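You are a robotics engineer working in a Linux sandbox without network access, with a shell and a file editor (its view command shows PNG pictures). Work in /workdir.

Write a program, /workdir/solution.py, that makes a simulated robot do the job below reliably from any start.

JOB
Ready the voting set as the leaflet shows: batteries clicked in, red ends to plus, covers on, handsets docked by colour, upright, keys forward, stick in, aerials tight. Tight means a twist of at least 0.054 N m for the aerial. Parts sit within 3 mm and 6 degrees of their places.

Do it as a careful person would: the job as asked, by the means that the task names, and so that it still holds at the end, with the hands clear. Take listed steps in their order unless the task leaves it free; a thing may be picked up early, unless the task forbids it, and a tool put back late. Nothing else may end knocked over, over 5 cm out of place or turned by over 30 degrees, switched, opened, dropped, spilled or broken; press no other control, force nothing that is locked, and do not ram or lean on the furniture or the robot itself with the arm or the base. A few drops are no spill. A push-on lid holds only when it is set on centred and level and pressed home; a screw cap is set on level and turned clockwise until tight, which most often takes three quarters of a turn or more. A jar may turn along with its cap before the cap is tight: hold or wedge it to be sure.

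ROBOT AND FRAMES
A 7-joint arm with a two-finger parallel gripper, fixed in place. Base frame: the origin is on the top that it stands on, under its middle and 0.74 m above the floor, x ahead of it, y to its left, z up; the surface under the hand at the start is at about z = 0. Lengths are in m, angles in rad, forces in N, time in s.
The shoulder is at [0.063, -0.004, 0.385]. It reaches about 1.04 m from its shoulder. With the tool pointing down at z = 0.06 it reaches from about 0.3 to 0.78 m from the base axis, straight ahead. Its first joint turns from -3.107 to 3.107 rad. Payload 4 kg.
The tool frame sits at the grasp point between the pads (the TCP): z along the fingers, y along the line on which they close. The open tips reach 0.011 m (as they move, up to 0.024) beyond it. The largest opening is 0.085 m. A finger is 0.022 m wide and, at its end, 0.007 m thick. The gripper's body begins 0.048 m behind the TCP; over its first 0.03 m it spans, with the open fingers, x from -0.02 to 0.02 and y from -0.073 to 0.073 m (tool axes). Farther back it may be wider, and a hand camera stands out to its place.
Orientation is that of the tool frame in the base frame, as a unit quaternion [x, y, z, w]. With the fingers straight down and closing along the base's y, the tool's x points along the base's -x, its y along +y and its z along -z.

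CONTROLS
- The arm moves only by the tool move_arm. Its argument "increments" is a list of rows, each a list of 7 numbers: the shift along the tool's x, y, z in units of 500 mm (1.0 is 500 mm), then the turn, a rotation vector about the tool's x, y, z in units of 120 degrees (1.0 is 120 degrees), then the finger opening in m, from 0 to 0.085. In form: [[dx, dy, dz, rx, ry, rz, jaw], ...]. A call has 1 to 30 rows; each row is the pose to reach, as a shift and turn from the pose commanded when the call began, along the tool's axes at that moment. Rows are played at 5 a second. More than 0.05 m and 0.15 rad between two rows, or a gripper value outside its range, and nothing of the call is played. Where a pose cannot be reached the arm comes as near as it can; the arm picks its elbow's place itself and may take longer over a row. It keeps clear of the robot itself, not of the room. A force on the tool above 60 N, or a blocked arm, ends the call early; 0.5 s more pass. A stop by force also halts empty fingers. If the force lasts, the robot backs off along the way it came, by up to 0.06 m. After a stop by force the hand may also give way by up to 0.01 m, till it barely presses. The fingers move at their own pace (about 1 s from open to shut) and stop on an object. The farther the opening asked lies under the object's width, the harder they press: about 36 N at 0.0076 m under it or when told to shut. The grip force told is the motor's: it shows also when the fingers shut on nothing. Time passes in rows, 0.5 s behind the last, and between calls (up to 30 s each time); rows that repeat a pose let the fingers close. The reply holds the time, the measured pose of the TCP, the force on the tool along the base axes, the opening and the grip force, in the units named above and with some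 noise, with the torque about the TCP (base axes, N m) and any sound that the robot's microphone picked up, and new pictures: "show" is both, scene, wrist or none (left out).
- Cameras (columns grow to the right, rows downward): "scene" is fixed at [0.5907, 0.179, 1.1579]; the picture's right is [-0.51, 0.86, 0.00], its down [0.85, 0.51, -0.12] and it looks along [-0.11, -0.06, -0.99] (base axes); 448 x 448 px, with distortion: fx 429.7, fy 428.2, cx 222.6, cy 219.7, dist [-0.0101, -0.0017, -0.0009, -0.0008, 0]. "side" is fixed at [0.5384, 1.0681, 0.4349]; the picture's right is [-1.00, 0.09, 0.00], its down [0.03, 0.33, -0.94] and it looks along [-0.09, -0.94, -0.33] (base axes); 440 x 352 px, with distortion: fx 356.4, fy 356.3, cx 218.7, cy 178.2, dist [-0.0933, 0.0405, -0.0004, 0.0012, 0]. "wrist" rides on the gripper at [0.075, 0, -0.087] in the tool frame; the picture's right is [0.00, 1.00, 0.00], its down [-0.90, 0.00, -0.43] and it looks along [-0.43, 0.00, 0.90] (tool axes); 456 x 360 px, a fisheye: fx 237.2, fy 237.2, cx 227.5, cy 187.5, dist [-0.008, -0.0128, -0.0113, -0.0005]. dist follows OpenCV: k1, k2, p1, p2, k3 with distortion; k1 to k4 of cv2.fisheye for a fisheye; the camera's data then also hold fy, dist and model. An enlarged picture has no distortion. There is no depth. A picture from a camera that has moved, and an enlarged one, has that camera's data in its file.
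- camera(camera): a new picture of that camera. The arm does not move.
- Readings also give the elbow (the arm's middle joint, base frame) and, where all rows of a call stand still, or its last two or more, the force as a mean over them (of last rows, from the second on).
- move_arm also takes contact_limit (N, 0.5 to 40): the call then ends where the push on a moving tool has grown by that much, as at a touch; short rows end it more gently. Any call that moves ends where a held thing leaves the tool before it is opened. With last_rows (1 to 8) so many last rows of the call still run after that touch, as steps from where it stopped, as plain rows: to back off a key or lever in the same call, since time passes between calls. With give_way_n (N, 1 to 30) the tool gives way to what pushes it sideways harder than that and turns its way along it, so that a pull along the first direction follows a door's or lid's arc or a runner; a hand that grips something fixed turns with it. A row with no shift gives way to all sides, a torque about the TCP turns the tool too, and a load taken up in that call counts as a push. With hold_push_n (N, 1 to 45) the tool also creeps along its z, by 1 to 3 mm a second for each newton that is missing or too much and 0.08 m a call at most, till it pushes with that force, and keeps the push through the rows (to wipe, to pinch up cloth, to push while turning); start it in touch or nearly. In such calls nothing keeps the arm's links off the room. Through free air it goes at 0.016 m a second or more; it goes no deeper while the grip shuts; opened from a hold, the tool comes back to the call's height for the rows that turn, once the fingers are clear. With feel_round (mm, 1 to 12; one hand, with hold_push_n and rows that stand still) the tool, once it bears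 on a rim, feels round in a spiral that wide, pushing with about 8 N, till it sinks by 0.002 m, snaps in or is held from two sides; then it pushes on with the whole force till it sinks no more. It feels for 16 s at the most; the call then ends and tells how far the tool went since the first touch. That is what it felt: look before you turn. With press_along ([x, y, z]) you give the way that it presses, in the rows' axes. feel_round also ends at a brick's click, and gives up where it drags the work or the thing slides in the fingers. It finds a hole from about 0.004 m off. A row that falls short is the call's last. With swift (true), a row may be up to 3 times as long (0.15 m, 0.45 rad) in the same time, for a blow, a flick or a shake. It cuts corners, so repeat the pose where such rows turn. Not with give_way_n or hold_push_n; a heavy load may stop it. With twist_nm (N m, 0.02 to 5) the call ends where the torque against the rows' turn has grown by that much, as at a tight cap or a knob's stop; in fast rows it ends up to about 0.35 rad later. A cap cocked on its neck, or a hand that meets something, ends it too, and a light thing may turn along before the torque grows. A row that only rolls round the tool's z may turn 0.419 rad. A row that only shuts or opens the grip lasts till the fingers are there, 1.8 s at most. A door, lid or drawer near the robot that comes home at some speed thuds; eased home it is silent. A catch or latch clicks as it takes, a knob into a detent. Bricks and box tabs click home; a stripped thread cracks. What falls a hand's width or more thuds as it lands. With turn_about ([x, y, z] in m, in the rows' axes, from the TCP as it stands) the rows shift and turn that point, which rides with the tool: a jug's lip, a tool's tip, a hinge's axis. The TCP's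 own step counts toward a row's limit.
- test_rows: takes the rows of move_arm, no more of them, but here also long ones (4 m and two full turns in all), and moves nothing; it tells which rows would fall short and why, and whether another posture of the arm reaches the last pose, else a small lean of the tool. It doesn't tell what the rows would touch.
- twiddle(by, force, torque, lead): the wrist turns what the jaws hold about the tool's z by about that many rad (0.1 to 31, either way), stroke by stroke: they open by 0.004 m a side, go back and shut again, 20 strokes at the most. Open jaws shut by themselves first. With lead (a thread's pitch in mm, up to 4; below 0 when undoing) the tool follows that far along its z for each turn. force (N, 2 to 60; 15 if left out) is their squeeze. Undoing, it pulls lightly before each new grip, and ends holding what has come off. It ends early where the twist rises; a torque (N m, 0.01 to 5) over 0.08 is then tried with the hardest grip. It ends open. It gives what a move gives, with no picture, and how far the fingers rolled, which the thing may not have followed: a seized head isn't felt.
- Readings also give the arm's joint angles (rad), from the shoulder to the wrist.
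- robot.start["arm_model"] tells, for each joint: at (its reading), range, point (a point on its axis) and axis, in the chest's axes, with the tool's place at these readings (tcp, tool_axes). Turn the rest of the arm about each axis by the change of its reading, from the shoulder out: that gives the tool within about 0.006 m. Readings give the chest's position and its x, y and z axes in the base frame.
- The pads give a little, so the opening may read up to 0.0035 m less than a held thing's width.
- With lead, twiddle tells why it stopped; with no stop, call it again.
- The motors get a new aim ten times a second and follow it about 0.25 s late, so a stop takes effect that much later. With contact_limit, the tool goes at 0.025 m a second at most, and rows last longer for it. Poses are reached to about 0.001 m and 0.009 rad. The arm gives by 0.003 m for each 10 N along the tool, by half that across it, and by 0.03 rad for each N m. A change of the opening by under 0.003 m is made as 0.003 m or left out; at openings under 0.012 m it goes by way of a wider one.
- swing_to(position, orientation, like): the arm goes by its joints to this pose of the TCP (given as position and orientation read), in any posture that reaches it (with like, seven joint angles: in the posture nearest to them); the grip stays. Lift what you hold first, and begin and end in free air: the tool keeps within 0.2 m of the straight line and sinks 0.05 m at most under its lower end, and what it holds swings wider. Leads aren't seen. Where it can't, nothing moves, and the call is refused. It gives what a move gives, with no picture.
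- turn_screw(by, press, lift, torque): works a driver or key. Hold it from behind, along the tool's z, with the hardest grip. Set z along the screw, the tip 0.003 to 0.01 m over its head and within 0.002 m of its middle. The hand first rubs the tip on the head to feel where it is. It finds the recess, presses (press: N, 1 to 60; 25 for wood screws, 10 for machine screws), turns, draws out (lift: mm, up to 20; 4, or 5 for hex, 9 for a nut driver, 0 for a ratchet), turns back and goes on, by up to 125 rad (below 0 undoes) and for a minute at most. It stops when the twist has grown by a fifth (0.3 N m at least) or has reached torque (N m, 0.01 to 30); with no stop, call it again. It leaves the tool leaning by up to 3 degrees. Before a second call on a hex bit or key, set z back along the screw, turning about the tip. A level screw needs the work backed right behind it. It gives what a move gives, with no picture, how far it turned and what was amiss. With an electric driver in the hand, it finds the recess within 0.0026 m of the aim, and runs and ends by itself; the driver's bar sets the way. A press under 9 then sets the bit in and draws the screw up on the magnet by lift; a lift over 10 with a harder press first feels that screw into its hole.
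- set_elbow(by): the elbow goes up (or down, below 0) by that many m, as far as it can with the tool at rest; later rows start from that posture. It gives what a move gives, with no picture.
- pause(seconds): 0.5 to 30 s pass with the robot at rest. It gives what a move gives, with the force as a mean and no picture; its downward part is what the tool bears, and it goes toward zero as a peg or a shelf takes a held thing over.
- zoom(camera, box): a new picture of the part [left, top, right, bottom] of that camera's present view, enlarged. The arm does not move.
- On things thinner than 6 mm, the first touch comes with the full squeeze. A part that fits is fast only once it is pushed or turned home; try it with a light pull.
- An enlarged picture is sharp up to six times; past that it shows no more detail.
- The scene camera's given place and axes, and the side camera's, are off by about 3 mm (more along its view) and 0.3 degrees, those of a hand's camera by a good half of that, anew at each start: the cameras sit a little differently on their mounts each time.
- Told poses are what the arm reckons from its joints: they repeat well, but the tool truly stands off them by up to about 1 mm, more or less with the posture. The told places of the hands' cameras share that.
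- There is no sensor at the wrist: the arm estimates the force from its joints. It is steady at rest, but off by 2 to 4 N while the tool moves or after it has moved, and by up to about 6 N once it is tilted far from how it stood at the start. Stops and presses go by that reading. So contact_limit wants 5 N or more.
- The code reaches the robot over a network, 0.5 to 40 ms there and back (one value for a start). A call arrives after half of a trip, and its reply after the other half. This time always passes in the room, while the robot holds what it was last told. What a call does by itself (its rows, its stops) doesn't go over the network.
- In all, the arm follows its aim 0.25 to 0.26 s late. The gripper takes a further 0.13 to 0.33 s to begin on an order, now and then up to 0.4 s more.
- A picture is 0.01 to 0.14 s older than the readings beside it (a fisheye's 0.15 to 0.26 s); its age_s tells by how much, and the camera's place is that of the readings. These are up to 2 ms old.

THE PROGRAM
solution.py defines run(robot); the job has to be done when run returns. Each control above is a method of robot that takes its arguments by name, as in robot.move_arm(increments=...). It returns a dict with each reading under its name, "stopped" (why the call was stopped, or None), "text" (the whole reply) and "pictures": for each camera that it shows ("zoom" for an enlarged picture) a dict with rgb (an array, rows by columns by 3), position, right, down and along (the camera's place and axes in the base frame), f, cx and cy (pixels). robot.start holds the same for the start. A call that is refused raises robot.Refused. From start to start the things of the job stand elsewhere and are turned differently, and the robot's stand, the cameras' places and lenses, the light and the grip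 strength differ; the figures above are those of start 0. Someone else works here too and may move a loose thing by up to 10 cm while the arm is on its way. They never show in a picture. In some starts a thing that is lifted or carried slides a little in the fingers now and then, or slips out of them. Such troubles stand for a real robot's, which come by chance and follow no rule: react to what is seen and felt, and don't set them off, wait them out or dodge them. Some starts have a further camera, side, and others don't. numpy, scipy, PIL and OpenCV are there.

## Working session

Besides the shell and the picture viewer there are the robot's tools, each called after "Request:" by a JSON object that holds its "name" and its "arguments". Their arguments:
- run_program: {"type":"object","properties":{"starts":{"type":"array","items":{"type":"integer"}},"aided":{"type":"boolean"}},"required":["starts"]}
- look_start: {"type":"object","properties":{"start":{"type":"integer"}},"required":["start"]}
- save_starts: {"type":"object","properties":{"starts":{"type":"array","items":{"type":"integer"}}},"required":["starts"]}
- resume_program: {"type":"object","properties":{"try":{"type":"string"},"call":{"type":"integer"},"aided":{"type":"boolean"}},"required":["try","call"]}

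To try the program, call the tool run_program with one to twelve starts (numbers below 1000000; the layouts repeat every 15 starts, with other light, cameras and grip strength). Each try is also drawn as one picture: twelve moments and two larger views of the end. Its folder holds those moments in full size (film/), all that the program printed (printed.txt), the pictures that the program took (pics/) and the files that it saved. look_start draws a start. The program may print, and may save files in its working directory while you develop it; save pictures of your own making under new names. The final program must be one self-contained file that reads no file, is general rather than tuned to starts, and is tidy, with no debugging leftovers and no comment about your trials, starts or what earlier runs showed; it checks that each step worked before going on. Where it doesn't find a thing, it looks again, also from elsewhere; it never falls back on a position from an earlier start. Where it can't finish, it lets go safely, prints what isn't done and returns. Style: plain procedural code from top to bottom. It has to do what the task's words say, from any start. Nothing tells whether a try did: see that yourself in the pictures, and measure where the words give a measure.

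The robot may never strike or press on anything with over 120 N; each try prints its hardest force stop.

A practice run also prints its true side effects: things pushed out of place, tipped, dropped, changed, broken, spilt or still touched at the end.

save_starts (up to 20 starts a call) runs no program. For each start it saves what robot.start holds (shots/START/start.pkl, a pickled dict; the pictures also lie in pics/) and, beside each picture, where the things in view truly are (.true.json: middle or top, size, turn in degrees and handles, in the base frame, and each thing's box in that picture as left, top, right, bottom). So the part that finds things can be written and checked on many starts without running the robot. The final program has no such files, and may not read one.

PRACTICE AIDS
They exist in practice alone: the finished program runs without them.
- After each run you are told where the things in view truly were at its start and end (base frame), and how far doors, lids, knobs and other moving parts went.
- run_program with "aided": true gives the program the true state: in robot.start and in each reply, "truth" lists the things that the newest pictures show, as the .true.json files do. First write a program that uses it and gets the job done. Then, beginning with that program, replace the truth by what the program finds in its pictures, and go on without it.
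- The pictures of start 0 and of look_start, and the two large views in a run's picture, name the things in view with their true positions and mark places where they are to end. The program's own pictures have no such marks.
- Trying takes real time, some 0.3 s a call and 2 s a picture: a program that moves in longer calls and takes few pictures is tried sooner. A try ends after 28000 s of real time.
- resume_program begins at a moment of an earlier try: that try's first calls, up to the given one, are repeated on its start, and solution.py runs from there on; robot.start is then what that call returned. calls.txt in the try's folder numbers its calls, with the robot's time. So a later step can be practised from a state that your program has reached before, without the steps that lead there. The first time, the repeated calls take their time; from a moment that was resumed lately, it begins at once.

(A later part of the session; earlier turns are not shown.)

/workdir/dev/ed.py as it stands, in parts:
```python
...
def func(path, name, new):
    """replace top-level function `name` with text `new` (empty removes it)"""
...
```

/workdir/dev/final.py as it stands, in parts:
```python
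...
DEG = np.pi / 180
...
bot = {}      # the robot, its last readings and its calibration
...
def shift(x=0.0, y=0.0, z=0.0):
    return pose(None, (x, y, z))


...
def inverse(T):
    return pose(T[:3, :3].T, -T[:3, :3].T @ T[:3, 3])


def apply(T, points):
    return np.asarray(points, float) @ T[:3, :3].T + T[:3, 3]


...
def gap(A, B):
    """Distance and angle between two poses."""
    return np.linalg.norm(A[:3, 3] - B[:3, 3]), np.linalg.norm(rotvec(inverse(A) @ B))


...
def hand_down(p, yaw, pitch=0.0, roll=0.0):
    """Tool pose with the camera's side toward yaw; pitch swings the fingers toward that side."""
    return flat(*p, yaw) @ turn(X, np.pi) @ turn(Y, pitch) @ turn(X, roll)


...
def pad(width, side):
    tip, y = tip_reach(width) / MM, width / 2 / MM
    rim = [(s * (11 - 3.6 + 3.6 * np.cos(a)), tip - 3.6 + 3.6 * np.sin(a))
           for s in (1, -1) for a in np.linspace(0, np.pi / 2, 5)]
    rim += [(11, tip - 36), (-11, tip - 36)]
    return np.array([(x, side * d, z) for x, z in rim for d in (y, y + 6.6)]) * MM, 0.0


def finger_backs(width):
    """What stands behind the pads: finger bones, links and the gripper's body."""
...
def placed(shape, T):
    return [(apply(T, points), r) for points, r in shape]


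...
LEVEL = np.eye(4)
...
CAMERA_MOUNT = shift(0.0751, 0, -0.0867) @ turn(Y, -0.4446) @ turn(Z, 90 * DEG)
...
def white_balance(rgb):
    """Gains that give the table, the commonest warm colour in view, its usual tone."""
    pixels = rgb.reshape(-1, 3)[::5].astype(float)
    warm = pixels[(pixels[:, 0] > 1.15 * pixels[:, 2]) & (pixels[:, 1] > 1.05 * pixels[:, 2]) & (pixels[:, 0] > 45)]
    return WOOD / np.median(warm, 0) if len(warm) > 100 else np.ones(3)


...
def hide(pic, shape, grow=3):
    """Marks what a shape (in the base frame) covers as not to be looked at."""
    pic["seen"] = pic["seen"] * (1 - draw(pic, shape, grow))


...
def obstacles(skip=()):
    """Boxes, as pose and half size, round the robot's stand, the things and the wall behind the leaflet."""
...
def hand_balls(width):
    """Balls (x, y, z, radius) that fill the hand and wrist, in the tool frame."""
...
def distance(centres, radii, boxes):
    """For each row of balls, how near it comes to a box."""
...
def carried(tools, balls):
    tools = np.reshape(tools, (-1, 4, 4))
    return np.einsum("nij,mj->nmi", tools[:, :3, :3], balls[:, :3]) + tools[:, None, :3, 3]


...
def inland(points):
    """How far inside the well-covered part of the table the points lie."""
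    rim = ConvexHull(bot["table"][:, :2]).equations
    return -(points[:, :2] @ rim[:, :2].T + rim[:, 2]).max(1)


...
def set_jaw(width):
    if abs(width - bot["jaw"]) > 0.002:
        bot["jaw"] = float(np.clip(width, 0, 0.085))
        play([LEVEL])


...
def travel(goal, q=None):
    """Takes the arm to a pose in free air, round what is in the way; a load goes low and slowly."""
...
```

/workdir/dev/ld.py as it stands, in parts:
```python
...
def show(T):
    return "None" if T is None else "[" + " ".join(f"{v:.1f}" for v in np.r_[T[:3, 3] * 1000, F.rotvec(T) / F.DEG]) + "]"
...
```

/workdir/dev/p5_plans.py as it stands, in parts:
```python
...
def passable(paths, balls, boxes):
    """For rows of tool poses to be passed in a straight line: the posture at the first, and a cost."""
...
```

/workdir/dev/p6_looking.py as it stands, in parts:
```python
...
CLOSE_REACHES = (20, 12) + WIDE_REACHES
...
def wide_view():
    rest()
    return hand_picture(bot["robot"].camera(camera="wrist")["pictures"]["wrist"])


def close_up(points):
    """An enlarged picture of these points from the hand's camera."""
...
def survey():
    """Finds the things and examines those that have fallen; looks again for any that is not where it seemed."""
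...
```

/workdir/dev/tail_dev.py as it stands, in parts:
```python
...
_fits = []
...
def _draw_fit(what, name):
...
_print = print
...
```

```bash
cd /workdir/dev; cat p3_vision.py
```

```text
# ---------------------------------------------------------------- pictures

CAMERA_MOUNT = shift(0.0751, 0, -0.0867) @ turn(Y, -0.4446) @ turn(Z, 90 * DEG)
WOOD = np.array([175.0, 155.0, 125.0])
HUES = {"orange": (23, 18), "green": (135, 56), "blue": (221, 31), "yellow": (51, 15), "red": (0, 15),
        "tan": (33, 16), "brass": (42, 15)}


def camera_pose(pic):
    return pose(np.stack([pic["right"], pic["down"], pic["along"]], 1), pic["position"])


def project(pic, points):
    """The pixels at which a picture shows these points."""
    x, y, z = np.moveaxis(apply(inverse(pic["pose"]), points), -1, 0)
    d = pic.get("dist")
    if d is not None and pic["model"] == "fisheye":
        r = np.hypot(x, y) + 1e-12
        t = np.minimum(np.arctan2(r, z), 1.3)
        k = t * (1 + d[0] * t ** 2 + d[1] * t ** 4 + d[2] * t ** 6 + d[3] * t ** 8) / r
        u, v = x * k, y * k
    else:
        u, v = x / np.maximum(z, 0.005), y / np.maximum(z, 0.005)
        if d is not None:
            rr = np.minimum(u * u + v * v, 1.5)
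            k = 1 + d[0] * rr + d[1] * rr ** 2 + d[4] * rr ** 3
            u, v = (u * k + 2 * d[2] * u * v + d[3] * (rr + 2 * u * u),
                    v * k + 2 * d[3] * u * v + d[2] * (rr + 2 * v * v))
    return np.stack([pic["cx"] + pic["f"] * u, pic["cy"] + pic.get("fy", pic["f"]) * v], -1)


def sample(image, uv):
    rows = np.resize(uv.astype(np.float32), (uv.size // 1000 + 1, 500, 2))
    values = cv2.remap(image, rows, None, cv2.INTER_LINEAR, borderMode=cv2.BORDER_CONSTANT)
    return values.reshape(-1, *image.shape[2:])[:uv.size // 2].reshape(uv.shape[:-1] + image.shape[2:])


def prepared(raw, gain=1.0, mount_error=LEVEL):
    """A picture with its camera's pose corrected and its colour cast taken out."""
    pic = dict(raw)
    pic["pose"] = camera_pose(raw) @ mount_error
    pic["image"] = cv2.GaussianBlur(raw["rgb"].astype(np.float32), (0, 0), 0.7) * np.float32(gain)
    pic["hsv"] = cv2.cvtColor(pic["image"] + 3, cv2.COLOR_RGB2HSV)
    pic["seen"] = np.ones(raw["rgb"].shape[:2], np.float32)
    pic["maps"] = {}
    return pic


def white_balance(rgb):
    """Gains that give the table, the commonest warm colour in view, its usual tone."""
    pixels = rgb.reshape(-1, 3)[::5].astype(float)
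    warm = pixels[(pixels[:, 0] > 1.15 * pixels[:, 2]) & (pixels[:, 1] > 1.05 * pixels[:, 2]) & (pixels[:, 0] > 45)]
    return WOOD / np.median(warm, 0) if len(warm) > 100 else np.ones(3)


def within(values, low, high, soft):
    return np.clip(np.minimum(values - low, high - values) / soft + 0.5, 0, 1)


def likeness(pic, colour):
    """A map that falls off where this colour ends."""
    if colour not in pic["maps"]:
        hue, sat, value = cv2.split(pic["hsv"])
        if colour in HUES:
            middle, reach = HUES[colour]
            m = sat * within((hue - middle + 180) % 360 - 180, -reach, reach, 8) * np.clip(value / 25 - 0.6, 0, 1)
        elif colour == "battery":
            m = sat * np.clip(value / 25 - 0.6, 0, 1) * within(np.abs((hue + 157) % 360 - 180), 14, 42, 6)
        elif colour == "white":
            m = np.clip(1 - 2 * sat, 0, 1) * np.clip(value / 120, 0, 1)
        elif colour == "pale":
            m = 0.5 * np.log(value * (1 - sat) + 10)
        else:
            m = np.log(value + 10) * (0.5 if colour == "bright" else -0.5)
        pic["maps"][colour] = m.astype(np.float32)
    return pic["maps"][colour]


def disc(radius):
    return cv2.getStructuringElement(cv2.MORPH_ELLIPSE, (2 * radius + 1, 2 * radius + 1))


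def presence(pic, colour):
    """A map from 0 to 1 of where the picture shows this colour."""
    if (colour, "is") not in pic["maps"]:
        hue, sat, value = cv2.split(pic["hsv"])
        if colour == "table":
            m = within(hue, 20, 58, 8) * within(sat, 0.16, 0.42, 0.04) * within(value, 60, 999, 20)
        elif colour == "tan":
            m = within(hue, 22, 42, 4) * within(sat, 0.37, 0.66, 0.08) * within(value, 45, 999, 20)
        elif colour == "white":
            m = within(sat, -1, 0.18, 0.06) * within(value, 90, 999, 30)
        elif colour == "dark":
            m = within(sat, -1, 0.42, 0.1) * within(value, -99, 105, 30) * (1 - presence(pic, "table"))
        elif colour == "print":
            paper = cv2.morphologyEx(pic["image"][..., 2], cv2.MORPH_CLOSE, disc(12))
            marks = (pic["image"][..., 2] < 0.8 * paper) & (sat < 0.3) & (paper > 110) & (pic["seen"] > 0)
            m = cv2.morphologyEx(marks.astype(np.uint8), cv2.MORPH_CLOSE, disc(28))
        else:
            m = within(likeness(pic, colour), {"green": 0.33, "blue": 0.42}.get(colour, 0.52), 9, 0.16)
        pic["maps"][colour, "is"] = m.astype(np.float32)
    return pic["maps"][colour, "is"]


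def draw(pic, shape, grow=0.0):
    """The pixels that a shape (in the base frame) covers, grown by so many pixels."""
    mask = np.zeros(pic["image"].shape[:2], np.uint8)
    for points, r in shape:
        points = points[(points - pic["pose"][:3, 3]) @ pic["pose"][:3, 2] > 0.01]
        if not len(points):
            continue
        depth = np.median(np.linalg.norm(points - pic["pose"][:3, 3], axis=1))
        hull = cv2.convexHull(np.round(np.clip(project(pic, points), -3000, 3000) * 8).astype(np.int32))
        cv2.fillConvexPoly(mask, hull, 1, shift=3)
        edge = int(round(2 * (grow + r * pic["f"] / depth)))
        if edge > 1:
            cv2.polylines(mask, [hull], True, 1, edge, shift=3)
    return mask


def outline(pic, shape, T):
    """Points on a shape's outline (in its own frame), their outward normals and rounding in pixels."""
    parts = placed(shape, T)
    found = []
    for k, ((own, r), (points, _)) in enumerate(zip(shape, parts)):
        uv = project(pic, points)
        ring = cv2.convexHull(uv.astype(np.float32), returnPoints=False).ravel()
        a, b = ring, np.roll(ring, -1)
        step = uv[b] - uv[a]
        length = np.linalg.norm(step, axis=1) + 1e-9
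        ends = np.cumsum(length)
        s = np.arange(1.0, ends[-1], max(2.0, ends[-1] / 160))
        i = np.searchsorted(ends, s)
        t = 1 - (ends[i] - s) / length[i]
        spots = own[a[i]] + t[:, None] * (own[b[i]] - own[a[i]])
        seen = apply(T, spots)
        at = project(pic, seen)
        normal = step[i, ::-1] * [1, -1] / length[i, None]
        normal *= np.sign(np.sum((at - uv[ring].mean(0)) * normal, 1))[:, None]
        bulge = r * pic["f"] / np.linalg.norm(seen - pic["pose"][:3, 3], axis=1)
        free = np.ones(len(s), bool)
        if len(shape) > 1 and len(s):
            others = draw(pic, parts[:k] + parts[k + 1:]).astype(np.float32)
            free = sample(others, at + normal * (bulge[:, None] + 2.5)) < 0.3
        found.append(np.column_stack([spots, normal, bulge])[free])
    found = np.vstack(found)
    return found[:, :3], found[:, 3:5], found[:, 5]


def find_edges(pic, colour, at, normal, reach):
    """How far along each normal the colour ends, and whether it clearly does."""
    s = np.arange(-reach - 2.0, reach + 2.01, 0.5)
    line = at[:, None] + s[None, :, None] * normal[:, None]
    side = normal[:, None, ::-1] * [1, -1]
    m, rgb = (sum(sample(image, line + k * side) for k in (-1, 0, 1)) / 3
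              for image in (likeness(pic, colour), pic["image"]))
    fall = np.maximum(m[:, :-8] - m[:, 8:], 0)
    contrast = np.linalg.norm(rgb[:, 3:-5] - rgb[:, 5:-3], axis=2)
    rows = np.arange(len(at))
    k = np.argmax(fall * np.sqrt(contrast) * (1 - 0.4 * (s[4:-4] / reach) ** 2), 1)
    near = np.clip(k[:, None] + np.arange(-2, 3), 0, fall.shape[1] - 1)
    k = np.clip(near[rows, np.argmax(contrast[rows[:, None], near], 1)], 1, fall.shape[1] - 2)
    a, b, c = (contrast[rows, k + j] for j in (-1, 0, 1))
    offset = s[4 + k] + 0.5 * np.clip(0.5 * (c - a) / np.maximum(2 * b - a - c, 1e-6), -1, 1)
    return offset, (fall[rows, k] > 0.08) & (b > 3)


def fit(layers, T, slack, axes=LEVEL, reaches=(12, 7, 4, 2.5, 2)):
    """Moves a model until its outline lies on the edges in one or more pictures.

    layers lists (picture, shape, colour); slack tells how far the pose may stray along and about
    the given axes. Returns the pose and the share of the visible outline that lies on edges.
    """
    axes, slack = axes[:3, :3], np.maximum(slack, 1e-7)
    total, share = np.zeros(6), 0.0
    for reach in reaches:
        found, count = [], 0
        for pic, shape, colour in layers:
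            spots, normal, bulge = outline(pic, shape, T)
            if len(spots):
                at = project(pic, apply(T, spots)) + normal * bulge[:, None]
                visible = sample(pic["seen"][5:-5, 5:-5], at - 5) > 0.9
                offset, clear = find_edges(pic, colour, at, normal, reach)
                goal, k = np.sum(at * normal, 1) + offset - bulge, visible & clear
                found.append((pic, spots[k], normal[k], goal[k]))
                count += visible.sum()
        if sum(len(goal) for *_, goal in found) < 12:
            return T, 0.0
        for scale in (reach / 2, reach / 3, reach / 4, reach / 4):
            rows = []
            for pic, spots, normal, goal in found:
                points = apply(T, spots)
                along = np.sum(project(pic, points + 1e-5 * np.eye(4, 3)[:, None]) * normal, 2)
                slope = (along[:3] - along[3]).T / 1e-5
                rows.append(np.column_stack([slope @ axes, np.cross(points - T[:3, 3], slope) @ axes, goal - along[3]]))
            J, miss = np.vstack(rows)[:, :6] * slack, np.vstack(rows)[:, 6]
            w = 0.5 / (1 + (miss / scale) ** 2) ** 2
            step = np.linalg.solve(J.T @ (J * w[:, None]) + np.eye(6), J.T @ (w * miss) - total / slack) * slack
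            total += step
            T = pose(turn(axes @ step[3:])[:3, :3] @ T[:3, :3], T[:3, 3] + axes @ step[:3])
        share = np.sum(np.abs(miss) < 1.2) / max(count, 30)
    return T, share


def hide(pic, shape, grow=3):
    """Marks what a shape (in the base frame) covers as not to be looked at."""
    pic["seen"] = pic["seen"] * (1 - draw(pic, shape, grow))


def level_of(pic, image, points):
    """The mean of a map over the last but one axis of the points, as far as they are seen, and the seen share."""
    uv = project(pic, points)
    seen = sample(pic["seen"], uv)
    return np.sum(sample(image, uv) * seen, -1) / np.maximum(seen.sum(-1), 1), seen.mean(-1)


def probes(kind, colour, how):
    """Where a thing resting at the origin shows which colour, and the rings round it that do not."""
    x, y, z = np.abs(how[:3, :3]) @ HALF[kind]
    inside = [(rectangle(x - min(0.003, x / 2), y - min(0.003, y / 2), 2 * z), colour)]
    rings = [rectangle(x + 0.006, y + 0.006, level) for level in (0, 2 * z)]
    if kind == "battery":
        inside = [(grid(range(-21, 12, 4), (-4, 0, 4), (11,)) * MM, "yellow"),
                  (grid((17, 20), (-3, 3), (11,)) * MM, "red")]
    elif kind == "leaflet":
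        inside = [(apply(SHEET, grid(range(-180, 181, 40), range(-130, 131, 37), (0,)) * MM), colour)]
        rings = [apply(SHEET, rectangle(0.215, 0.156, 0, 60))]
    elif kind in ("stick", "aerial") and z > y and z > x:
        inside = [(grid((-2 * MM, 2 * MM), (0,), np.linspace(0.7 * z, 1.9 * z, 8)), colour)]
        rings = [rectangle(x + 0.006, y + 0.006, level, 16) for level in (0.6 * z, 2 * z)]
    return inside, rings


def match(pic, colour, inside, rings, spots, yaw):
    """How well the picture shows a thing, given by its probes, at each spot."""
    levels = [level_of(pic, presence(pic, c), spots[:, None] + apply(turn(Z, yaw), points)) for points, c in inside]
    beyond = []
    for ring in rings:
        uv = project(pic, spots[:, None] + apply(turn(Z, yaw), ring))
        beyond.append(sample(presence(pic, colour), uv) * sample(pic["seen"], uv))
    return np.mean([level * np.minimum(1, seen / 0.7) for level, seen in levels], 0) - np.min(beyond, 0).mean(1)


def search(pic, kind, colour, how, spots, headings=(-np.pi, np.pi)):
    """The pose, near one of the spots, in which a resting thing suits the picture best, and how well."""
    inside, rings = probes(kind, colour, how)
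    points, step = inside[0][0], search_step(kind)
    yaws = np.arange(*headings, 2 * np.pi / (5 * np.abs(points[:, :2]).max() // step + 8))
    cloud = np.array([apply(turn(Z, 2.4 * k), point) for k, point in enumerate(points[:32])])
    hint = np.prod(level_of(pic, presence(pic, colour), spots[:, None] + cloud), 0)
    spots = spots[np.argsort(-hint)[:min(2000, np.sum(hint > 0.08))]]
    best, score = None, 0.0
    for _ in range(3 if len(spots) else 0):
        for yaw in yaws:
            value = match(pic, colour, inside, rings, spots, yaw)
            if kind == "leaflet":
                value -= spots @ turn(Z, yaw)[:3, 1] < 0.1
            if value.max() > score:
                best, score = (spots[value.argmax()], yaw), value.max()
        if best is None:
            break
        step /= 2.5
        spots = best[0] + grid(range(-2, 3), range(-2, 3), (0,)) * step
        yaws = best[1] + np.arange(-2, 3) * (yaws[1] - yaws[0]) / 2.5
    return (None, 0.0) if best is None else (resting(kind, how, *best[0], best[1]), score)


def search_step(kind):
    return float(np.clip(0.25 * np.sort(HALF[kind])[1], 0.004, 0.015))


def resting(kind, how, x, y, floor, yaw):
    return flat(x, y, floor + np.abs(how[2, :3]) @ HALF[kind], yaw) @ how
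```

```bash
cd /workdir/dev; cat build.sh; cat ed.py; sed -n 130,313p p4_space.py; grep -n "def pad" -A32 p1_geometry.py
```

```text
#!/bin/bash
cd /workdir/dev
cat p1_geometry.py p2_arm.py p3_vision.py p4_space.py p5_plans.py p6_looking.py p6b_fallen.py p7_handling.py p8_job.py > final.py
if [ "$1" = final ]; then cp final.py ../solution.py; else (cat final.py; echo; echo "_EXTRA = '${EXTRA}'.split()"; cat tail_dev.py $1) > ../solution.py; fi
python3 -m py_compile ../solution.py && wc -l final.py; python3 -m pyflakes final.py 2>/dev/null
true
import sys
def sub(path, old, new, count=1):
    s = open(path).read()
    if s.count(old) < 1: raise SystemExit(f"NOT FOUND in {path}: {old[:70]!r}")
    if count == 1 and s.count(old) > 1: raise SystemExit(f"AMBIGUOUS in {path}: {old[:70]!r}")
    open(path, 'w').write(s.replace(old, new))
def func(path, name, new):
    """replace top-level function `name` with text `new` (empty removes it)"""
    import re
    s = open(path).read()
    m = re.search(r'^def %s\(.*?(?=^\S|\Z)' % name, s, re.S | re.M)
    # the signature line itself starts in column 0, so search from the next line
    i = s.index('def %s(' % name) if s.startswith('def %s(' % name) else s.index('\ndef %s(' % name) + 1
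    j = s.index('\n', i) + 1
    m = re.search(r'^\S', s[j:], re.M)
    k = j + m.start() if m else len(s)
    tail = s[k:]
    body = new.strip('\n')
    s = s[:i] + ((body + ('\n\n\n' if tail else '\n')) if body else '') + tail
    open(path, 'w').write(s)


def low_way(goal, q):
    """Tool poses that take what is held to a goal low over the table, and round the other things if they can."""
    balls, boxes = load_balls(), obstacles(family(bot["holds"]))
    start, end, t = polar(bot["tool"]), polar(goal), np.linspace(0, 1, 37)
    end[5] += 2 * np.pi * np.round((q[6] - bot["joints"][6] - end[5] + start[5]) / (2 * np.pi))
    ways, costs = [], []
    for bulge in np.arange(-4, 5) * 0.06:
        places = start + np.outer(t, end - start) + np.outer(bulge * np.sin(np.pi * t), np.eye(6)[1])
        tools = np.array([from_polar(*place) for place in places])
        free = np.minimum(room(tools, balls, boxes), height(tools, balls))
        wanted, lift = margin(tools, free), np.zeros(len(t))
        while np.any(free < wanted) and lift.max() < 0.2:
            i = np.flatnonzero(free < wanted)
            lift[i] += 0.015
            raised = [moved(tools[k], lift[k] * Z) for k in i]
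            free[i] = np.minimum(room(raised, balls, boxes), height(raised, balls))
        centres = (tools @ bot["held"])[:, :3, 3]
        steps = np.r_[0, np.linalg.norm(np.diff(centres, axis=0), axis=1)]
        apart = np.abs(np.cumsum(steps) - np.cumsum(steps)[:, None])
        lift = (lift - np.maximum(apart - 0.02, 0)).max(1)
        tools[:, 2, 3] += lift
        over_things = distance((centres * (1, 1, 0) + 0.005 * Z)[:, None], 0.025, boxes) < 0
        risk = 1 + 25 * lift + 2 * over_things + 40 * np.maximum(0.03 - inland(centres), 0)
        ways.append(tools)
        costs.append(steps @ risk if room(tools, balls, boxes).min() > min(0.003, *wanted) else np.inf)
    ways, costs, joints = np.array(ways), np.array(costs), np.tile(bot["joints"], (len(ways), 1))
    for k in range(0, len(t), 3):
        joints, reached = solve(ways[:, k], joints, 12)
        costs += np.where(reached & (arm_room(joints, boxes) > 0.01), 0.05 * strain(joints), np.inf)
    return [*ways[costs.argmin()], goal] if costs.min() < np.inf else None


# ---------------------------------------------------------------- moving

def trouble(why):
    raise RuntimeError(why)


def lost(name, what_happened):
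    """Raises trouble with a thing that has to be looked for afresh."""
    world[name].update(on=None, home=False, unsure=world[name]["kind"] in RESTS)
    trouble(f"the {name} {what_happened}")


def note(reply, still=False):
    """Keeps the readings of a reply."""
    bot.update(tool=pose(Rotation.from_quat(reply["orientation"]).as_matrix(), reply["position"]),
               joints=np.array(reply["joint angles"]), width=reply["width"], force=np.array(reply["force"]),
               stopped=reply["stopped"], still=still)
    bot["snaps"] += any(word in line for line in reply["text"].splitlines() if line.startswith("heard")
                        for word in ("snap", "click"))
    if bot["holds"]:
        put(bot["holds"], bot["tool"] @ bot["held"])
    return reply


def check_hold():
    """Raises trouble if what was held has left the fingers."""
    name = bot["holds"]
    if name and bot["width"] < bot["held width"] - 0.003:
        bot["holds"] = None
        lost(name, "slipped out of the fingers")


def play(steps, **options):
    """Plays steps in the tool frame as rows; tells whether they were stopped."""
    rows = [[float(v) for v in (*step[:3, 3] / 0.5, *rotvec(step) / (120 * DEG), bot["jaw"])] for step in steps]
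    note(bot["robot"].move_arm(increments=rows, **options))
    if bot["stopped"] and bot["holds"]:
        stopped = bot["stopped"]
        note(bot["robot"].pause(seconds=1.0), still=True)
        bot["stopped"] = stopped
    check_hold()
    return bool(bot["stopped"])


def glide(goal, stride=0.03, **options):
    """Moves the tool in a straight line; tells whether it was stopped on the way."""
    while True:
        step = inverse(bot["tool"]) @ goal
        length, angle = gap(LEVEL, step)
        count = int(max(1, np.ceil(length / stride), np.ceil(angle / 0.12)))
        stopped = play([between(LEVEL, step, k / count) for k in range(1, min(count, 30) + 1)], **options)
        if stopped or count <= 30:
            return stopped


def follow(way):
    """Moves the tool gently through a row of poses, with the elbow kept up; tells whether it was stopped on the way."""
    way = [bot["tool"]] + way
    time = np.cumsum([0] + [np.max(np.divide(gap(a, b), (0.02, 0.1))) + 1e-6 for a, b in zip(way, way[1:])])
    places = np.interp(np.linspace(0, time[-1], int(time[-1]) + 2)[1:], time, range(len(way)))
    poses = [between(way[int(k)], way[int(np.ceil(k))], k % 1) for k in places]
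    for k in range(0, len(poses), 14):
        if play([inverse(bot["tool"]) @ T for T in poses[k:k + 14]]):
            return True
        if abs(bot["joints"][2]) > 0.5:
            note(bot["robot"].set_elbow(by=0.3))
            check_hold()
    return False


def nudge(v, **options):
    return glide(moved(bot["tool"], v), **options)


def approach(goal):
    """Goes slowly to a pose that should be free; tells whether it got there or nearly, and backs off if not."""
    start = bot["tool"]
    if glide(goal, stride=0.005, contact_limit=8) and gap(bot["tool"], goal)[0] > 0.004:
        glide(start)
        return False
    return True


def settle(goal, point=(0, 0, 0)):
    """Brings a point of the tool frame as near to its goal as steps of 1 mm and half a degree allow."""
    for _ in range(4):
        error = inverse(bot["tool"]) @ goal
        options = []
        for extra in grid((0, -1, 1), (0, -1, 1), (0,)):
            angles = (np.round(rotvec(error) / (0.5 * DEG) * 0.85) + extra) * 0.5 * DEG
            way = apply(error, point) - apply(turn(angles), point)
            step = np.round(way / MM * 0.9) * MM
            cost = np.hypot(np.linalg.norm((way - step)[:2]), 0.025 * np.linalg.norm(angles - rotvec(error)))
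            options.append((cost + 0.00005 * (step.any() or angles.any()), step, angles))
        _, step, angles = min(options, key=lambda option: option[0])
        if not step.any() and not angles.any():
            return
        play([shift(*step) @ turn(angles)] * 2)


def set_jaw(width):
    if abs(width - bot["jaw"]) > 0.002:
        bot["jaw"] = float(np.clip(width, 0, 0.085))
        play([LEVEL])


def rest():
    if not bot["still"]:
        note(bot["robot"].pause(seconds=0.5), still=True)
        check_hold()


def swing(goal, like):
    """Goes to a pose by the joints, or in a straight line if that is refused and the line is free."""
    try:
        note(bot["robot"].swing_to(position=goal[:3, 3].tolist(), like=like.tolist(),
                                   orientation=Rotation.from_matrix(goal[:3, :3]).as_quat().tolist()))
    except bot["robot"].Refused:
        way = [between(bot["tool"], goal, t) for t in np.linspace(0.1, 1, 10)]
        if min(room(way, load_balls(), obstacles(family(bot["holds"]))).min(), height(way, load_balls()).min()) < 0.005:
            raise
        glide(goal, stride=0.02)
    if bot["stopped"]:
        rest()
        trouble("the arm was stopped in a swing")
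    check_hold()


def travel(goal, q=None):
    """Takes the arm to a pose in free air, round what is in the way; a load goes low and slowly."""
    if q is None:
        (q,), (cost,) = postures([goal])
        if cost == np.inf:
            trouble("a place is out of reach")
    way = low_way(goal, q) if bot["holds"] else None
    if way and follow(way):
        trouble("the arm was stopped on its way")
    if way and gap(bot["tool"], goal)[0] < 0.01:
        return
    for _ in range(3):
        stops = clear_way(bot["joints"], q)
        if stops:
            break
        nudge(0.04 * Z, stride=0.01, contact_limit=10)
    else:
        trouble("there is no clear way for the arm")
    for stop in stops:
        parts = int(np.abs((stop - bot["joints"]) * [1, 1, 0.7, 0.7, 0.5, 0.5, 0]).max() / 0.9) + 1
        for like in np.linspace(bot["joints"], stop, parts + 1)[1:]:
            swing(goal if np.allclose(like, q) else forward(like[None])[0][0], like)
114:def pad(width, side):
115-    tip, y = tip_reach(width) / MM, width / 2 / MM
116-    rim = [(s * (11 - 3.6 + 3.6 * np.cos(a)), tip - 3.6 + 3.6 * np.sin(a))
117-           for s in (1, -1) for a in np.linspace(0, np.pi / 2, 5)]
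118-    rim += [(11, tip - 36), (-11, tip - 36)]
119-    return np.array([(x, side * d, z) for x, z in rim for d in (y, y + 6.6)]) * MM, 0.0
120-
121-
122-def finger_backs(width):
123-    """What stands behind the pads: finger bones, links and the gripper's body."""
124-    tip, y = tip_reach(width) / MM, width / 2 / MM
125-    parts = [box(-20, 20, -40, 40, -90, -47)]
126-    for side in (1, -1):
127-        knuckle = box(-15, 15, side * (y + 1), side * (y + 22), tip - 50, tip - 37)[0]
128-        root = box(-20, 20, side * 6, side * 62, -78, -70)[0]
129-        parts += [box(-8, 8, side * (y + 6), side * (y + 13.5), tip - 40, tip - 4),
130-                  (np.vstack([knuckle, root]), 0.0)]
131-    return parts
132-
133-
134-def fingers(width):
135-    return [pad(width, 1), pad(width, -1)] + finger_backs(width)
136-
137-
138-def placed(shape, T):
139-    return [(apply(T, points), r) for points, r in shape]
140-
141-
142-def rectangle(half_x, half_y, z, count=32):
143-    """Points spread round a rectangle, in m."""
144-    corners = np.array([[1, 1], [-1, 1], [-1, -1], [1, -1], [1, 1]]) * [half_x, half_y]
145-    way = np.cumsum([0, half_x, half_y, half_x, half_y])
146-    s = (np.arange(count) + 0.5) / count * way[-1]
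```

```bash
cd /workdir/dev; cat > e.py <<'EOF'
from ed import *
func('p6_looking.py', 'calibrate', '''
def calibrate():
    """Takes the hand camera's colour cast and, from the finger pads against bare table, its true seat."""
    set_jaw(0.085)
    pads, eye = [pad(bot["width"], 1), pad(bot["width"], -1)], CAMERA_MOUNT[:3, 3]
    corners = np.vstack([points for points, _ in pads])
    sights = corners[::3] - eye
    rays = np.vstack([eye + sights / sights[:, 2:] * (z - eye[2]) for z in np.linspace(0, 0.1, 6)])
    views = np.array([hand_down(spot + 0.1 * Z, a * DEG) for spot in bot["table"][::7] for a in range(0, 360, 45)])
    behind = carried(views, rays)
    bare = inland(behind.reshape(-1, 3)).reshape(len(views), -1).min(1) + 0.06
    bare = np.minimum(np.minimum(bare, distance(behind, 0, obstacles())), 0.04)
    handy = np.argsort(np.abs(np.linalg.norm(views[:, :2, 3], axis=1) - 0.5) - 20 * bare)[:200]
    views, bare, layers = views[handy], bare[handy], []
    q, cost = passable([[view, view] for view in views], hand_balls(0.085) + [0, 0, 0, 0.02], obstacles())
    while len(layers) < 3 and cost.min() < np.inf:
        k = np.argmin(cost - 100 * bare + 0.1 * np.abs(q - bot["joints"]).max(1))
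        travel(views[k], q[k])
        cost[[np.all(np.less(gap(view, views[k]), (0.05, 0.5))) for view in views]] = np.inf
        if not layers:
            bot["gain"] = white_balance(wide_view()["rgb"])
        pic = close_up(apply(bot["tool"], corners))
        pic.update(pose=CAMERA_MOUNT, seen=np.ones_like(pic["seen"]))
        hide(pic, finger_backs(bot["width"]), 4)
        layers.append((pic, placed(pads, shift(*-eye)), "dark"))
    T, share = fit(layers, shift(*eye), [0.003] * 3 + [0.005] * 3, reaches=CLOSE_REACHES)
    if share > 0.4:
        bot["mount error"] = inverse(CAMERA_MOUNT) @ inverse(T @ shift(*-eye)) @ CAMERA_MOUNT
''')
EOF
python3 e.py
cat > x.py <<'EOF'
_fit0 = fit
def fit(layers, T, slack, axes=LEVEL, reaches=(12, 7, 4, 2.5, 2)):
    if reaches is CLOSE_REACHES and len(layers) > 1 and np.allclose(layers[0][0]["pose"], CAMERA_MOUNT):
        for l in layers:
            _fits.clear()
            T2, share = _fit0([l], T, slack, axes, reaches)
            _draw_fit("single", None)
            _print("single", show(inverse(T) @ T2), round(share, 2))
        _fits.clear()
        T2, share = _fit0(layers, T, slack, axes, reaches)
        _print("joint ", show(inverse(T) @ T2), round(share, 2))
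        return T2, share
    return _fit0(layers, T, slack, axes, reaches)

def work():
    survey()
    t0 = time.process_time()
    calibrate()
    _print("cpu", time.process_time() - t0)
    return []
EOF
./build.sh x.py; grep -n "def passable" -A25 p5_plans.py; grep -n "def postures" -A25 p2_arm.py
```

```text
2516 final.py
102:def passable(paths, balls, boxes):
103-    """For rows of tool poses to be passed in a straight line: the posture at the first, and a cost."""
104-    paths = np.array(paths)
105-    steps = np.concatenate([paths[:, :-1] * (1 - t) + paths[:, 1:] * t for t in np.linspace(0, 1, 4)], 1)
106-    free = room(steps, balls, boxes).reshape(len(paths), -1).min(1)
107-    large = balls[balls[:, 3] > 0.01]
108-    free = np.minimum(free, height(steps, large).reshape(len(paths), -1).min(1) - 0.003)
109-    first, cost = np.zeros((len(paths), 7)), np.where(free > 0.0015, 100 * np.maximum(0.008 - free, 0), np.inf)
110-    i = np.flatnonzero(cost < np.inf)
111-    if len(i):
112-        first[i], effort = postures(paths[i, 0])
113-        q = first[i]
114-        for k in range(paths.shape[1]):
115-            q, reached = solve(paths[i, k], q)
116-            effort = np.where(reached & (arm_room(q, boxes) > 0.005), np.maximum(effort, strain(q)), np.inf)
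117-        cost[i] += effort
118-    return first, cost
119-
120-
121-def way_out(name, grasp, boxes):
122-    """Shifts that lift a gripped thing clear: straight up, or first out from under the robot's stand."""
123-    back = -unit(grasp["tool"][:3, 2] * [1, 1, 0]) * (grasp["pitch"] != 0)
124-    hand, load = hand_balls(grasp["width"]), thing_balls(world[name]["kind"], grasp["held"])
125-    around = STAND if world[name]["odd"] else obstacles(family(name) + [world[name]["on"]])
126-    for way in [[0.06 * Z]] + [[z * Z, z * Z + 0.06 * back, 0.06 * Z + 0.08 * back] for z in (0.03, 0.012)]:
127-        stops = [moved(grasp["tool"], v) for v in way]
57:def postures(goals):
58-    """The easiest elbow-up posture for each tool pose, and its strain (inf where there is none)."""
59-    goals = np.asarray(goals)
60-    wrist = goals[:, :3, 3] - 0.31 * goals[:, :3, 2] - bot["points"][1]
61-    best, cost = np.zeros((len(goals), 7)), np.full(len(goals), np.inf)
62-    span = np.linalg.norm(wrist, axis=1)
63-    for swivel in (0.0, 0.6, -0.6):
64-        i = np.flatnonzero((span > 0.24) & (span < 0.74) & (cost > 0.3))
65-        if len(i) == 0:
66-            break
67-        q = np.zeros((len(i), 7))
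68-        q[:, 0] = np.arctan2(wrist[i, 1], wrist[i, 0]) + swivel
69-        q[:, 2] = swivel
70-        q[:, 3] = np.arccos(np.clip((span[i] ** 2 - 0.2759) / 0.2645, -1, 1))
71-        q[:, 1] = np.arccos(wrist[i, 2] / span[i]) - np.arcsin(0.3143 * np.sin(q[:, 3]) / span[i])
72-        q[:, 5] = 0.5
73-        T = forward(q)[0]
74-        q[:, 6] = np.arctan2(-np.sum(goals[i, :3, 0] * T[:, :3, 1], 1), np.sum(goals[i, :3, 0] * T[:, :3, 0], 1))
75-        q, reached = solve(goals[i], q)
76-        new = np.where(reached & (np.abs(q[:, 2]) < 1.4), strain(q), np.inf)
77-        better = new < cost[i]
78-        best[i[better]], cost[i[better]] = q[better], new[better]
79-    return best, cost
```

Request:
{"name": "run_program", "arguments": {"starts": [102,107,46,13,105,106]}}

```text
start 102: the program ran to its end; ended at 42 s after 20 calls; force stops 0; side effects: none; picture: runs/047_start102/film.png
truly, at the start (base frame, m): voting dock middle [0.443, -0.006, 0.027], turned -135.0 degrees; blue voting handset middle [0.349, 0.077, 0.012], turned -138.0 degrees; green voting handset middle [0.195, 0.046, 0.012], turned -147.0 degrees; orange voting handset middle [0.399, 0.28, 0.012], turned -165.0 degrees; battery middle [0.667, 0.077, 0.007], turned -30.0 degrees; battery middle [0.582, 0.458, 0.007], turned 46.0 degrees; blue battery cover middle [0.777, 0.407, 0.006], turned -102.0 degrees; battery middle [0.836, 0.181, 0.007], turned 166.0 degrees; battery middle [0.609, 0.241, 0.007], turned 46.0 degrees; green battery cover middle [0.607, 0.153, 0.006], turned -110.0 degrees; battery middle [0.478, 0.2, 0.007], turned 0.0 degrees; battery middle [0.42, 0.156, 0.007], turned 16.0 degrees; orange battery cover middle [0.715, 0.189,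 0.006], turned -111.0 degrees; aerial middle [0.324, -0.181, 0.05], turned -152.0 degrees; aerial middle [0.235, -0.228, 0.05], turned -152.0 degrees; receiver stick middle [0.28, -0.204, 0.035], turned -152.0 degrees
truly, at the end (base frame, m): voting dock middle [0.443, -0.006, 0.027], turned -135.0 degrees; blue voting handset middle [0.349, 0.077, 0.012], turned -138.0 degrees; green voting handset middle [0.195, 0.046, 0.012], turned -147.0 degrees; orange voting handset middle [0.399, 0.28, 0.012], turned -165.0 degrees; battery middle [0.667, 0.077, 0.007], turned -30.0 degrees; battery middle [0.582, 0.458, 0.007], turned 46.0 degrees; blue battery cover middle [0.777, 0.407, 0.006], turned -102.0 degrees; battery middle [0.836, 0.181, 0.007], turned 166.0 degrees; battery middle [0.609, 0.241, 0.007], turned 46.0 degrees; green battery cover middle [0.607, 0.153, 0.006], turned -110.0 degrees; battery middle [0.478, 0.2, 0.007], turned 0.0 degrees; battery middle [0.42, 0.156, 0.007], turned 16.0 degrees; orange battery cover middle [0.715, 0.189, 0.006], turned -111.0 degrees; aerial middle [0.324, -0.181, 0.05], turned -152.0 degrees; aerial middle [0.235, -0.228, 0.05], turned -152.0 degrees; receiver stick middle [0.28, -0.204, 0.035], turned -152.0 degrees
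single [1.0 -0.7 -1.4 0.0 0.0 0.0] 0.87
single [1.0 -0.7 -1.4 -0.0 -0.0 0.0] 0.93
single [1.0 -0.7 -1.3 -0.0 0.0 0.0] 0.87
joint  [1.0 -0.7 -1.4 -0.0 -0.0 0.0] 0.98
cpu 1.561564938
The voting set is ready.

start 107: the program ran to its end; ended at 42 s after 20 calls; force stops 0; side effects: none; picture: runs/047_start107/film.png
truly, at the start (base frame, m): voting dock middle [0.488, 0.038, 0.027], turned 28.0 degrees; blue voting handset middle [0.361, 0.136, 0.012], turned -140.0 degrees; green voting handset middle [0.216, 0.164, 0.012], turned -106.0 degrees; orange voting handset middle [0.472, 0.241, 0.012], turned -141.0 degrees; battery middle [0.466, 0.362, 0.007], turned -128.0 degrees; battery middle [0.874, 0.329, 0.007], turned -164.0 degrees; blue battery cover middle [0.65, 0.304, 0.006], turned 24.0 degrees; battery middle [0.601, 0.499, 0.007], turned -92.0 degrees; battery middle [0.665, 0.144, 0.007], turned -131.0 degrees; green battery cover middle [0.599, 0.212, 0.006], turned -66.0 degrees; battery middle [0.345, 0.359, 0.007], turned 101.0 degrees; battery middle [0.29, 0.256, 0.007], turned 75.0 degrees; orange battery cover middle [0.788, 0.218, 0.006], turned -139.0 degrees; aerial middle [0.4, -0.14, 0.05], turned -154.0 degrees; aerial middle [0.311, -0.184, 0.05], turned -154.0 degrees; receiver stick middle [0.356, -0.162, 0.035], turned -154.0 degrees
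truly, at the end (base frame, m): voting dock middle [0.488, 0.038, 0.027], turned 28.0 degrees; blue voting handset middle [0.361, 0.136, 0.012], turned -140.0 degrees; green voting handset middle [0.216, 0.164, 0.012], turned -106.0 degrees; orange voting handset middle [0.472, 0.241, 0.012], turned -141.0 degrees; battery middle [0.466, 0.362, 0.007], turned -128.0 degrees; battery middle [0.874, 0.329, 0.007], turned -164.0 degrees; blue battery cover middle [0.65, 0.304, 0.006], turned 24.0 degrees; battery middle [0.601, 0.499, 0.007], turned -92.0 degrees; battery middle [0.665, 0.144, 0.007], turned -131.0 degrees; green battery cover middle [0.599, 0.212, 0.006], turned -66.0 degrees; battery middle [0.345, 0.359, 0.007], turned 101.0 degrees; battery middle [0.29, 0.256, 0.007], turned 75.0 degrees; orange battery cover middle [0.788, 0.218, 0.006], turned -139.0 degrees; aerial middle [0.4, -0.14, 0.05], turned -154.0 degrees; aerial middle [0.311, -0.184, 0.05], turned -154.0 degrees; receiver stick middle [0.356, -0.162, 0.035], turned -154.0 degrees
single [3.2 -0.5 -4.3 0.1 -0.0 -0.1] 0.83
single [3.1 -0.5 -4.2 0.1 -0.0 -0.0] 0.88
single [3.2 -0.5 -4.3 0.1 -0.0 -0.0] 0.88
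joint  [3.2 -0.4 -4.4 0.1 -0.0 -0.0] 0.91
cpu 1.4782423480000002
The voting set is ready.

start 46: the program ran to its end; ended at 48 s after 20 calls; force stops 0; side effects: none; picture: runs/047_start46/film.png
truly, at the start (base frame, m): voting dock middle [0.399, -0.06, 0.027], turned -134.0 degrees; blue voting handset middle [0.269, -0.001, 0.012], turned -154.0 degrees; green voting handset middle [0.153, -0.148, 0.012], turned -149.0 degrees; orange voting handset middle [0.387, 0.119, 0.012], turned -135.0 degrees; battery middle [0.556, 0.467, 0.007], turned -142.0 degrees; battery middle [0.454, 0.382, 0.007], turned -83.0 degrees; blue battery cover middle [0.749, 0.225, 0.006], turned -170.0 degrees; battery middle [0.314, 0.14, 0.007], turned -59.0 degrees; battery middle [0.679, 0.363, 0.007], turned -31.0 degrees; green battery cover middle [0.609, 0.044, 0.006], turned -156.0 degrees; battery middle [0.696, -0.047, 0.007], turned -13.0 degrees; battery middle [0.21, 0.076, 0.007], turned -137.0 degrees; orange battery cover middle [0.71, 0.122, 0.006], turned -117.0 degrees; aerial middle [0.253, -0.221, 0.05], turned -128.0 degrees; aerial middle [0.192, -0.3, 0.05], turned -128.0 degrees; receiver stick middle [0.223, -0.26, 0.035], turned -128.0 degrees
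truly, at the end (base frame, m): voting dock middle [0.399, -0.06, 0.027], turned -134.0 degrees; blue voting handset middle [0.269, -0.001, 0.012], turned -154.0 degrees; green voting handset middle [0.153, -0.148, 0.012], turned -149.0 degrees; orange voting handset middle [0.387, 0.119, 0.012], turned -135.0 degrees; battery middle [0.556, 0.467, 0.007], turned -142.0 degrees; battery middle [0.454, 0.382, 0.007], turned -83.0 degrees; blue battery cover middle [0.749, 0.225, 0.006], turned -170.0 degrees; battery middle [0.314, 0.14, 0.007], turned -59.0 degrees; battery middle [0.679, 0.363, 0.007], turned -31.0 degrees; green battery cover middle [0.609, 0.044, 0.006], turned -156.0 degrees; battery middle [0.696, -0.047, 0.007], turned -13.0 degrees; battery middle [0.21, 0.076, 0.007], turned -137.0 degrees; orange battery cover middle [0.71, 0.122, 0.006], turned -117.0 degrees; aerial middle [0.253, -0.221, 0.05], turned -128.0 degrees; aerial middle [0.192, -0.3, 0.05], turned -128.0 degrees; receiver stick middle [0.223, -0.26, 0.035], turned -128.0 degrees
single [0.6 -0.5 1.4 0.1 -0.0 -0.0] 1.0
single [0.6 -0.5 1.2 0.1 -0.0 -0.0] 1.0
single [0.5 -0.5 1.4 0.1 -0.0 -0.0] 1.0
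joint  [0.6 -0.5 1.5 0.1 -0.1 -0.0] 1.0
cpu 1.5395873949999999
The voting set is ready.

start 13: the program ran to its end; ended at 61 s after 22 calls; force stops 0; side effects: none; picture: runs/047_start13/film.png
truly, at the start (base frame, m): voting dock middle [0.399, -0.008, 0.027], turned -150.0 degrees; blue voting handset middle [0.31, 0.113, 0.012], turned -133.0 degrees; green voting handset middle [0.17, 0.138, 0.012], turned -168.0 degrees; orange voting handset middle [0.344, 0.262, 0.012], turned -124.0 degrees; battery middle [0.792, 0.236, 0.007], turned 143.0 degrees; battery middle [0.29, 0.378, 0.007], turned -164.0 degrees; blue battery cover middle [0.686, 0.462, 0.006], turned 157.0 degrees; battery middle [0.478, 0.426, 0.007], turned -88.0 degrees; battery middle [0.699, 0.091, 0.007], turned -159.0 degrees; green battery cover middle [0.535, 0.182, 0.006], turned -94.0 degrees; battery middle [0.723, 0.17, 0.007], turned 41.0 degrees; battery middle [0.263, 0.182, 0.007], turned 150.0 degrees; orange battery cover middle [0.621, 0.126, 0.006], turned -150.0 degrees; aerial middle [0.27, -0.168, 0.05], turned -165.0 degrees; aerial middle [0.173, -0.194, 0.05], turned -165.0 degrees; receiver stick middle [0.221, -0.181, 0.035], turned -165.0 degrees
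truly, at the end (base frame, m): voting dock middle [0.399, -0.008, 0.027], turned -150.0 degrees; blue voting handset middle [0.31, 0.113, 0.012], turned -133.0 degrees; green voting handset middle [0.17, 0.138, 0.012], turned -168.0 degrees; orange voting handset middle [0.344, 0.262, 0.012], turned -124.0 degrees; battery middle [0.792, 0.236, 0.007], turned 143.0 degrees; battery middle [0.29, 0.378, 0.007], turned -164.0 degrees; blue battery cover middle [0.686, 0.462, 0.006], turned 157.0 degrees; battery middle [0.478, 0.426, 0.007], turned -88.0 degrees; battery middle [0.699, 0.091, 0.007], turned -159.0 degrees; green battery cover middle [0.535, 0.182, 0.006], turned -94.0 degrees; battery middle [0.723, 0.17, 0.007], turned 41.0 degrees; battery middle [0.263, 0.182, 0.007], turned 150.0 degrees; orange battery cover middle [0.621, 0.126, 0.006], turned -150.0 degrees; aerial middle [0.27, -0.168, 0.05], turned -165.0 degrees; aerial middle [0.173, -0.194, 0.05], turned -165.0 degrees; receiver stick middle [0.221, -0.181, 0.035], turned -165.0 degrees
single [0.2 -0.8 1.5 0.0 -0.0 0.0] 1.0
single [0.3 -0.9 1.8 0.1 0.0 -0.0] 0.85
single [0.3 -0.9 1.6 0.1 0.0 0.0] 0.99
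joint  [0.3 -0.9 1.8 0.1 0.0 -0.0] 0.95
cpu 1.7527559959999994
The voting set is ready.

start 105: the program ran to its end; ended at 40 s after 20 calls; force stops 0; side effects: none; picture: runs/047_start105/film.png
truly, at the start (base frame, m): voting dock middle [0.385, -0.044, 0.027], turned -134.0 degrees; blue voting handset middle [0.234, 0.08, 0.012], turned 129.0 degrees; green voting handset middle [0.123, -0.135, 0.012], turned -114.0 degrees; orange voting handset middle [0.316, 0.168, 0.012], turned 9.0 degrees; battery middle [0.668, 0.247, 0.007], turned -132.0 degrees; battery middle [0.626, 0.201, 0.007], turned 114.0 degrees; blue battery cover middle [0.815, 0.184, 0.006], turned -168.0 degrees; battery middle [0.557, 0.448, 0.007], turned -89.0 degrees; battery middle [0.425, 0.395, 0.007], turned 67.0 degrees; green battery cover middle [0.536, 0.131, 0.006], turned -140.0 degrees; battery middle [0.53, -0.037, 0.007], turned -110.0 degrees; battery middle [0.391, 0.286, 0.007], turned 140.0 degrees; orange battery cover middle [0.612, 0.069, 0.006], turned -119.0 degrees; aerial middle [0.231, -0.161, 0.05], turned -127.0 degrees; aerial middle [0.171, -0.241, 0.05], turned -127.0 degrees; receiver stick middle [0.201, -0.201, 0.035], turned -127.0 degrees
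truly, at the end (base frame, m): voting dock middle [0.385, -0.044, 0.027], turned -134.0 degrees; blue voting handset middle [0.234, 0.08, 0.012], turned 129.0 degrees; green voting handset middle [0.123, -0.135, 0.012], turned -114.0 degrees; orange voting handset middle [0.316, 0.168, 0.012], turned 9.0 degrees; battery middle [0.668, 0.247, 0.007], turned -132.0 degrees; battery middle [0.626, 0.201, 0.007], turned 114.0 degrees; blue battery cover middle [0.815, 0.184, 0.006], turned -168.0 degrees; battery middle [0.557, 0.448, 0.007], turned -89.0 degrees; battery middle [0.425, 0.395, 0.007], turned 67.0 degrees; green battery cover middle [0.536, 0.131, 0.006], turned -140.0 degrees; battery middle [0.53, -0.037, 0.007], turned -110.0 degrees; battery middle [0.391, 0.286, 0.007], turned 140.0 degrees; orange battery cover middle [0.612, 0.069, 0.006], turned -119.0 degrees; aerial middle [0.231, -0.161, 0.05], turned -127.0 degrees; aerial middle [0.171, -0.241, 0.05], turned -127.0 degrees; receiver stick middle [0.201, -0.201, 0.035], turned -127.0 degrees
single [0.9 -1.1 -1.7 0.0 -0.0 0.0] 1.0
single [0.9 -1.1 -1.7 0.0 -0.0 0.0] 1.0
single [0.9 -1.1 -1.6 0.0 -0.0 0.0] 1.0
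joint  [1.0 -1.1 -1.7 0.0 -0.1 0.0] 1.0
cpu 1.5715279639999995
The voting set is ready.

start 106: the program ran to its end; ended at 49 s after 21 calls; force stops 0; side effects: none; picture: runs/047_start106/film.png
truly, at the start (base frame, m): voting dock middle [0.399, -0.06, 0.027], turned -134.0 degrees; blue voting handset middle [0.269, -0.001, 0.012], turned -154.0 degrees; green voting handset middle [0.153, -0.148, 0.012], turned -149.0 degrees; orange voting handset middle [0.387, 0.119, 0.012], turned -135.0 degrees; battery middle [0.555, 0.467, 0.007], turned -142.0 degrees; battery middle [0.454, 0.382, 0.007], turned -83.0 degrees; blue battery cover middle [0.749, 0.225, 0.006], turned -170.0 degrees; battery middle [0.314, 0.141, 0.007], turned -59.0 degrees; battery middle [0.678, 0.363, 0.007], turned -31.0 degrees; green battery cover middle [0.609, 0.044, 0.006], turned -156.0 degrees; battery middle [0.696, -0.046, 0.007], turned -13.0 degrees; battery middle [0.21, 0.076, 0.007], turned -137.0 degrees; orange battery cover middle [0.71, 0.122, 0.006], turned -117.0 degrees; aerial middle [0.254, -0.221, 0.05], turned -128.0 degrees; aerial middle [0.192, -0.3, 0.05], turned -128.0 degrees; receiver stick middle [0.223, -0.26, 0.035], turned -128.0 degrees
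truly, at the end (base frame, m): voting dock middle [0.399, -0.06, 0.027], turned -134.0 degrees; blue voting handset middle [0.269, -0.001, 0.012], turned -154.0 degrees; green voting handset middle [0.153, -0.148, 0.012], turned -149.0 degrees; orange voting handset middle [0.387, 0.119, 0.012], turned -135.0 degrees; battery middle [0.555, 0.467, 0.007], turned -142.0 degrees; battery middle [0.454, 0.382, 0.007], turned -83.0 degrees; blue battery cover middle [0.749, 0.225, 0.006], turned -170.0 degrees; battery middle [0.314, 0.141, 0.007], turned -59.0 degrees; battery middle [0.678, 0.363, 0.007], turned -31.0 degrees; green battery cover middle [0.609, 0.044, 0.006], turned -156.0 degrees; battery middle [0.696, -0.046, 0.007], turned -13.0 degrees; battery middle [0.21, 0.076, 0.007], turned -137.0 degrees; orange battery cover middle [0.71, 0.122, 0.006], turned -117.0 degrees; aerial middle [0.254, -0.221, 0.05], turned -128.0 degrees; aerial middle [0.192, -0.3, 0.05], turned -128.0 degrees; receiver stick middle [0.223, -0.26, 0.035], turned -128.0 degrees
single [-0.3 -1.0 1.8 0.1 0.0 0.0] 1.0
single [-0.2 -1.0 1.8 0.1 0.0 0.0] 0.97
single [-0.3 -1.0 1.9 0.1 -0.0 -0.0] 1.0
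joint  [-0.2 -1.0 2.0 0.2 -0.0 -0.0] 0.99
cpu 1.8017429469999993
The voting set is ready.
```

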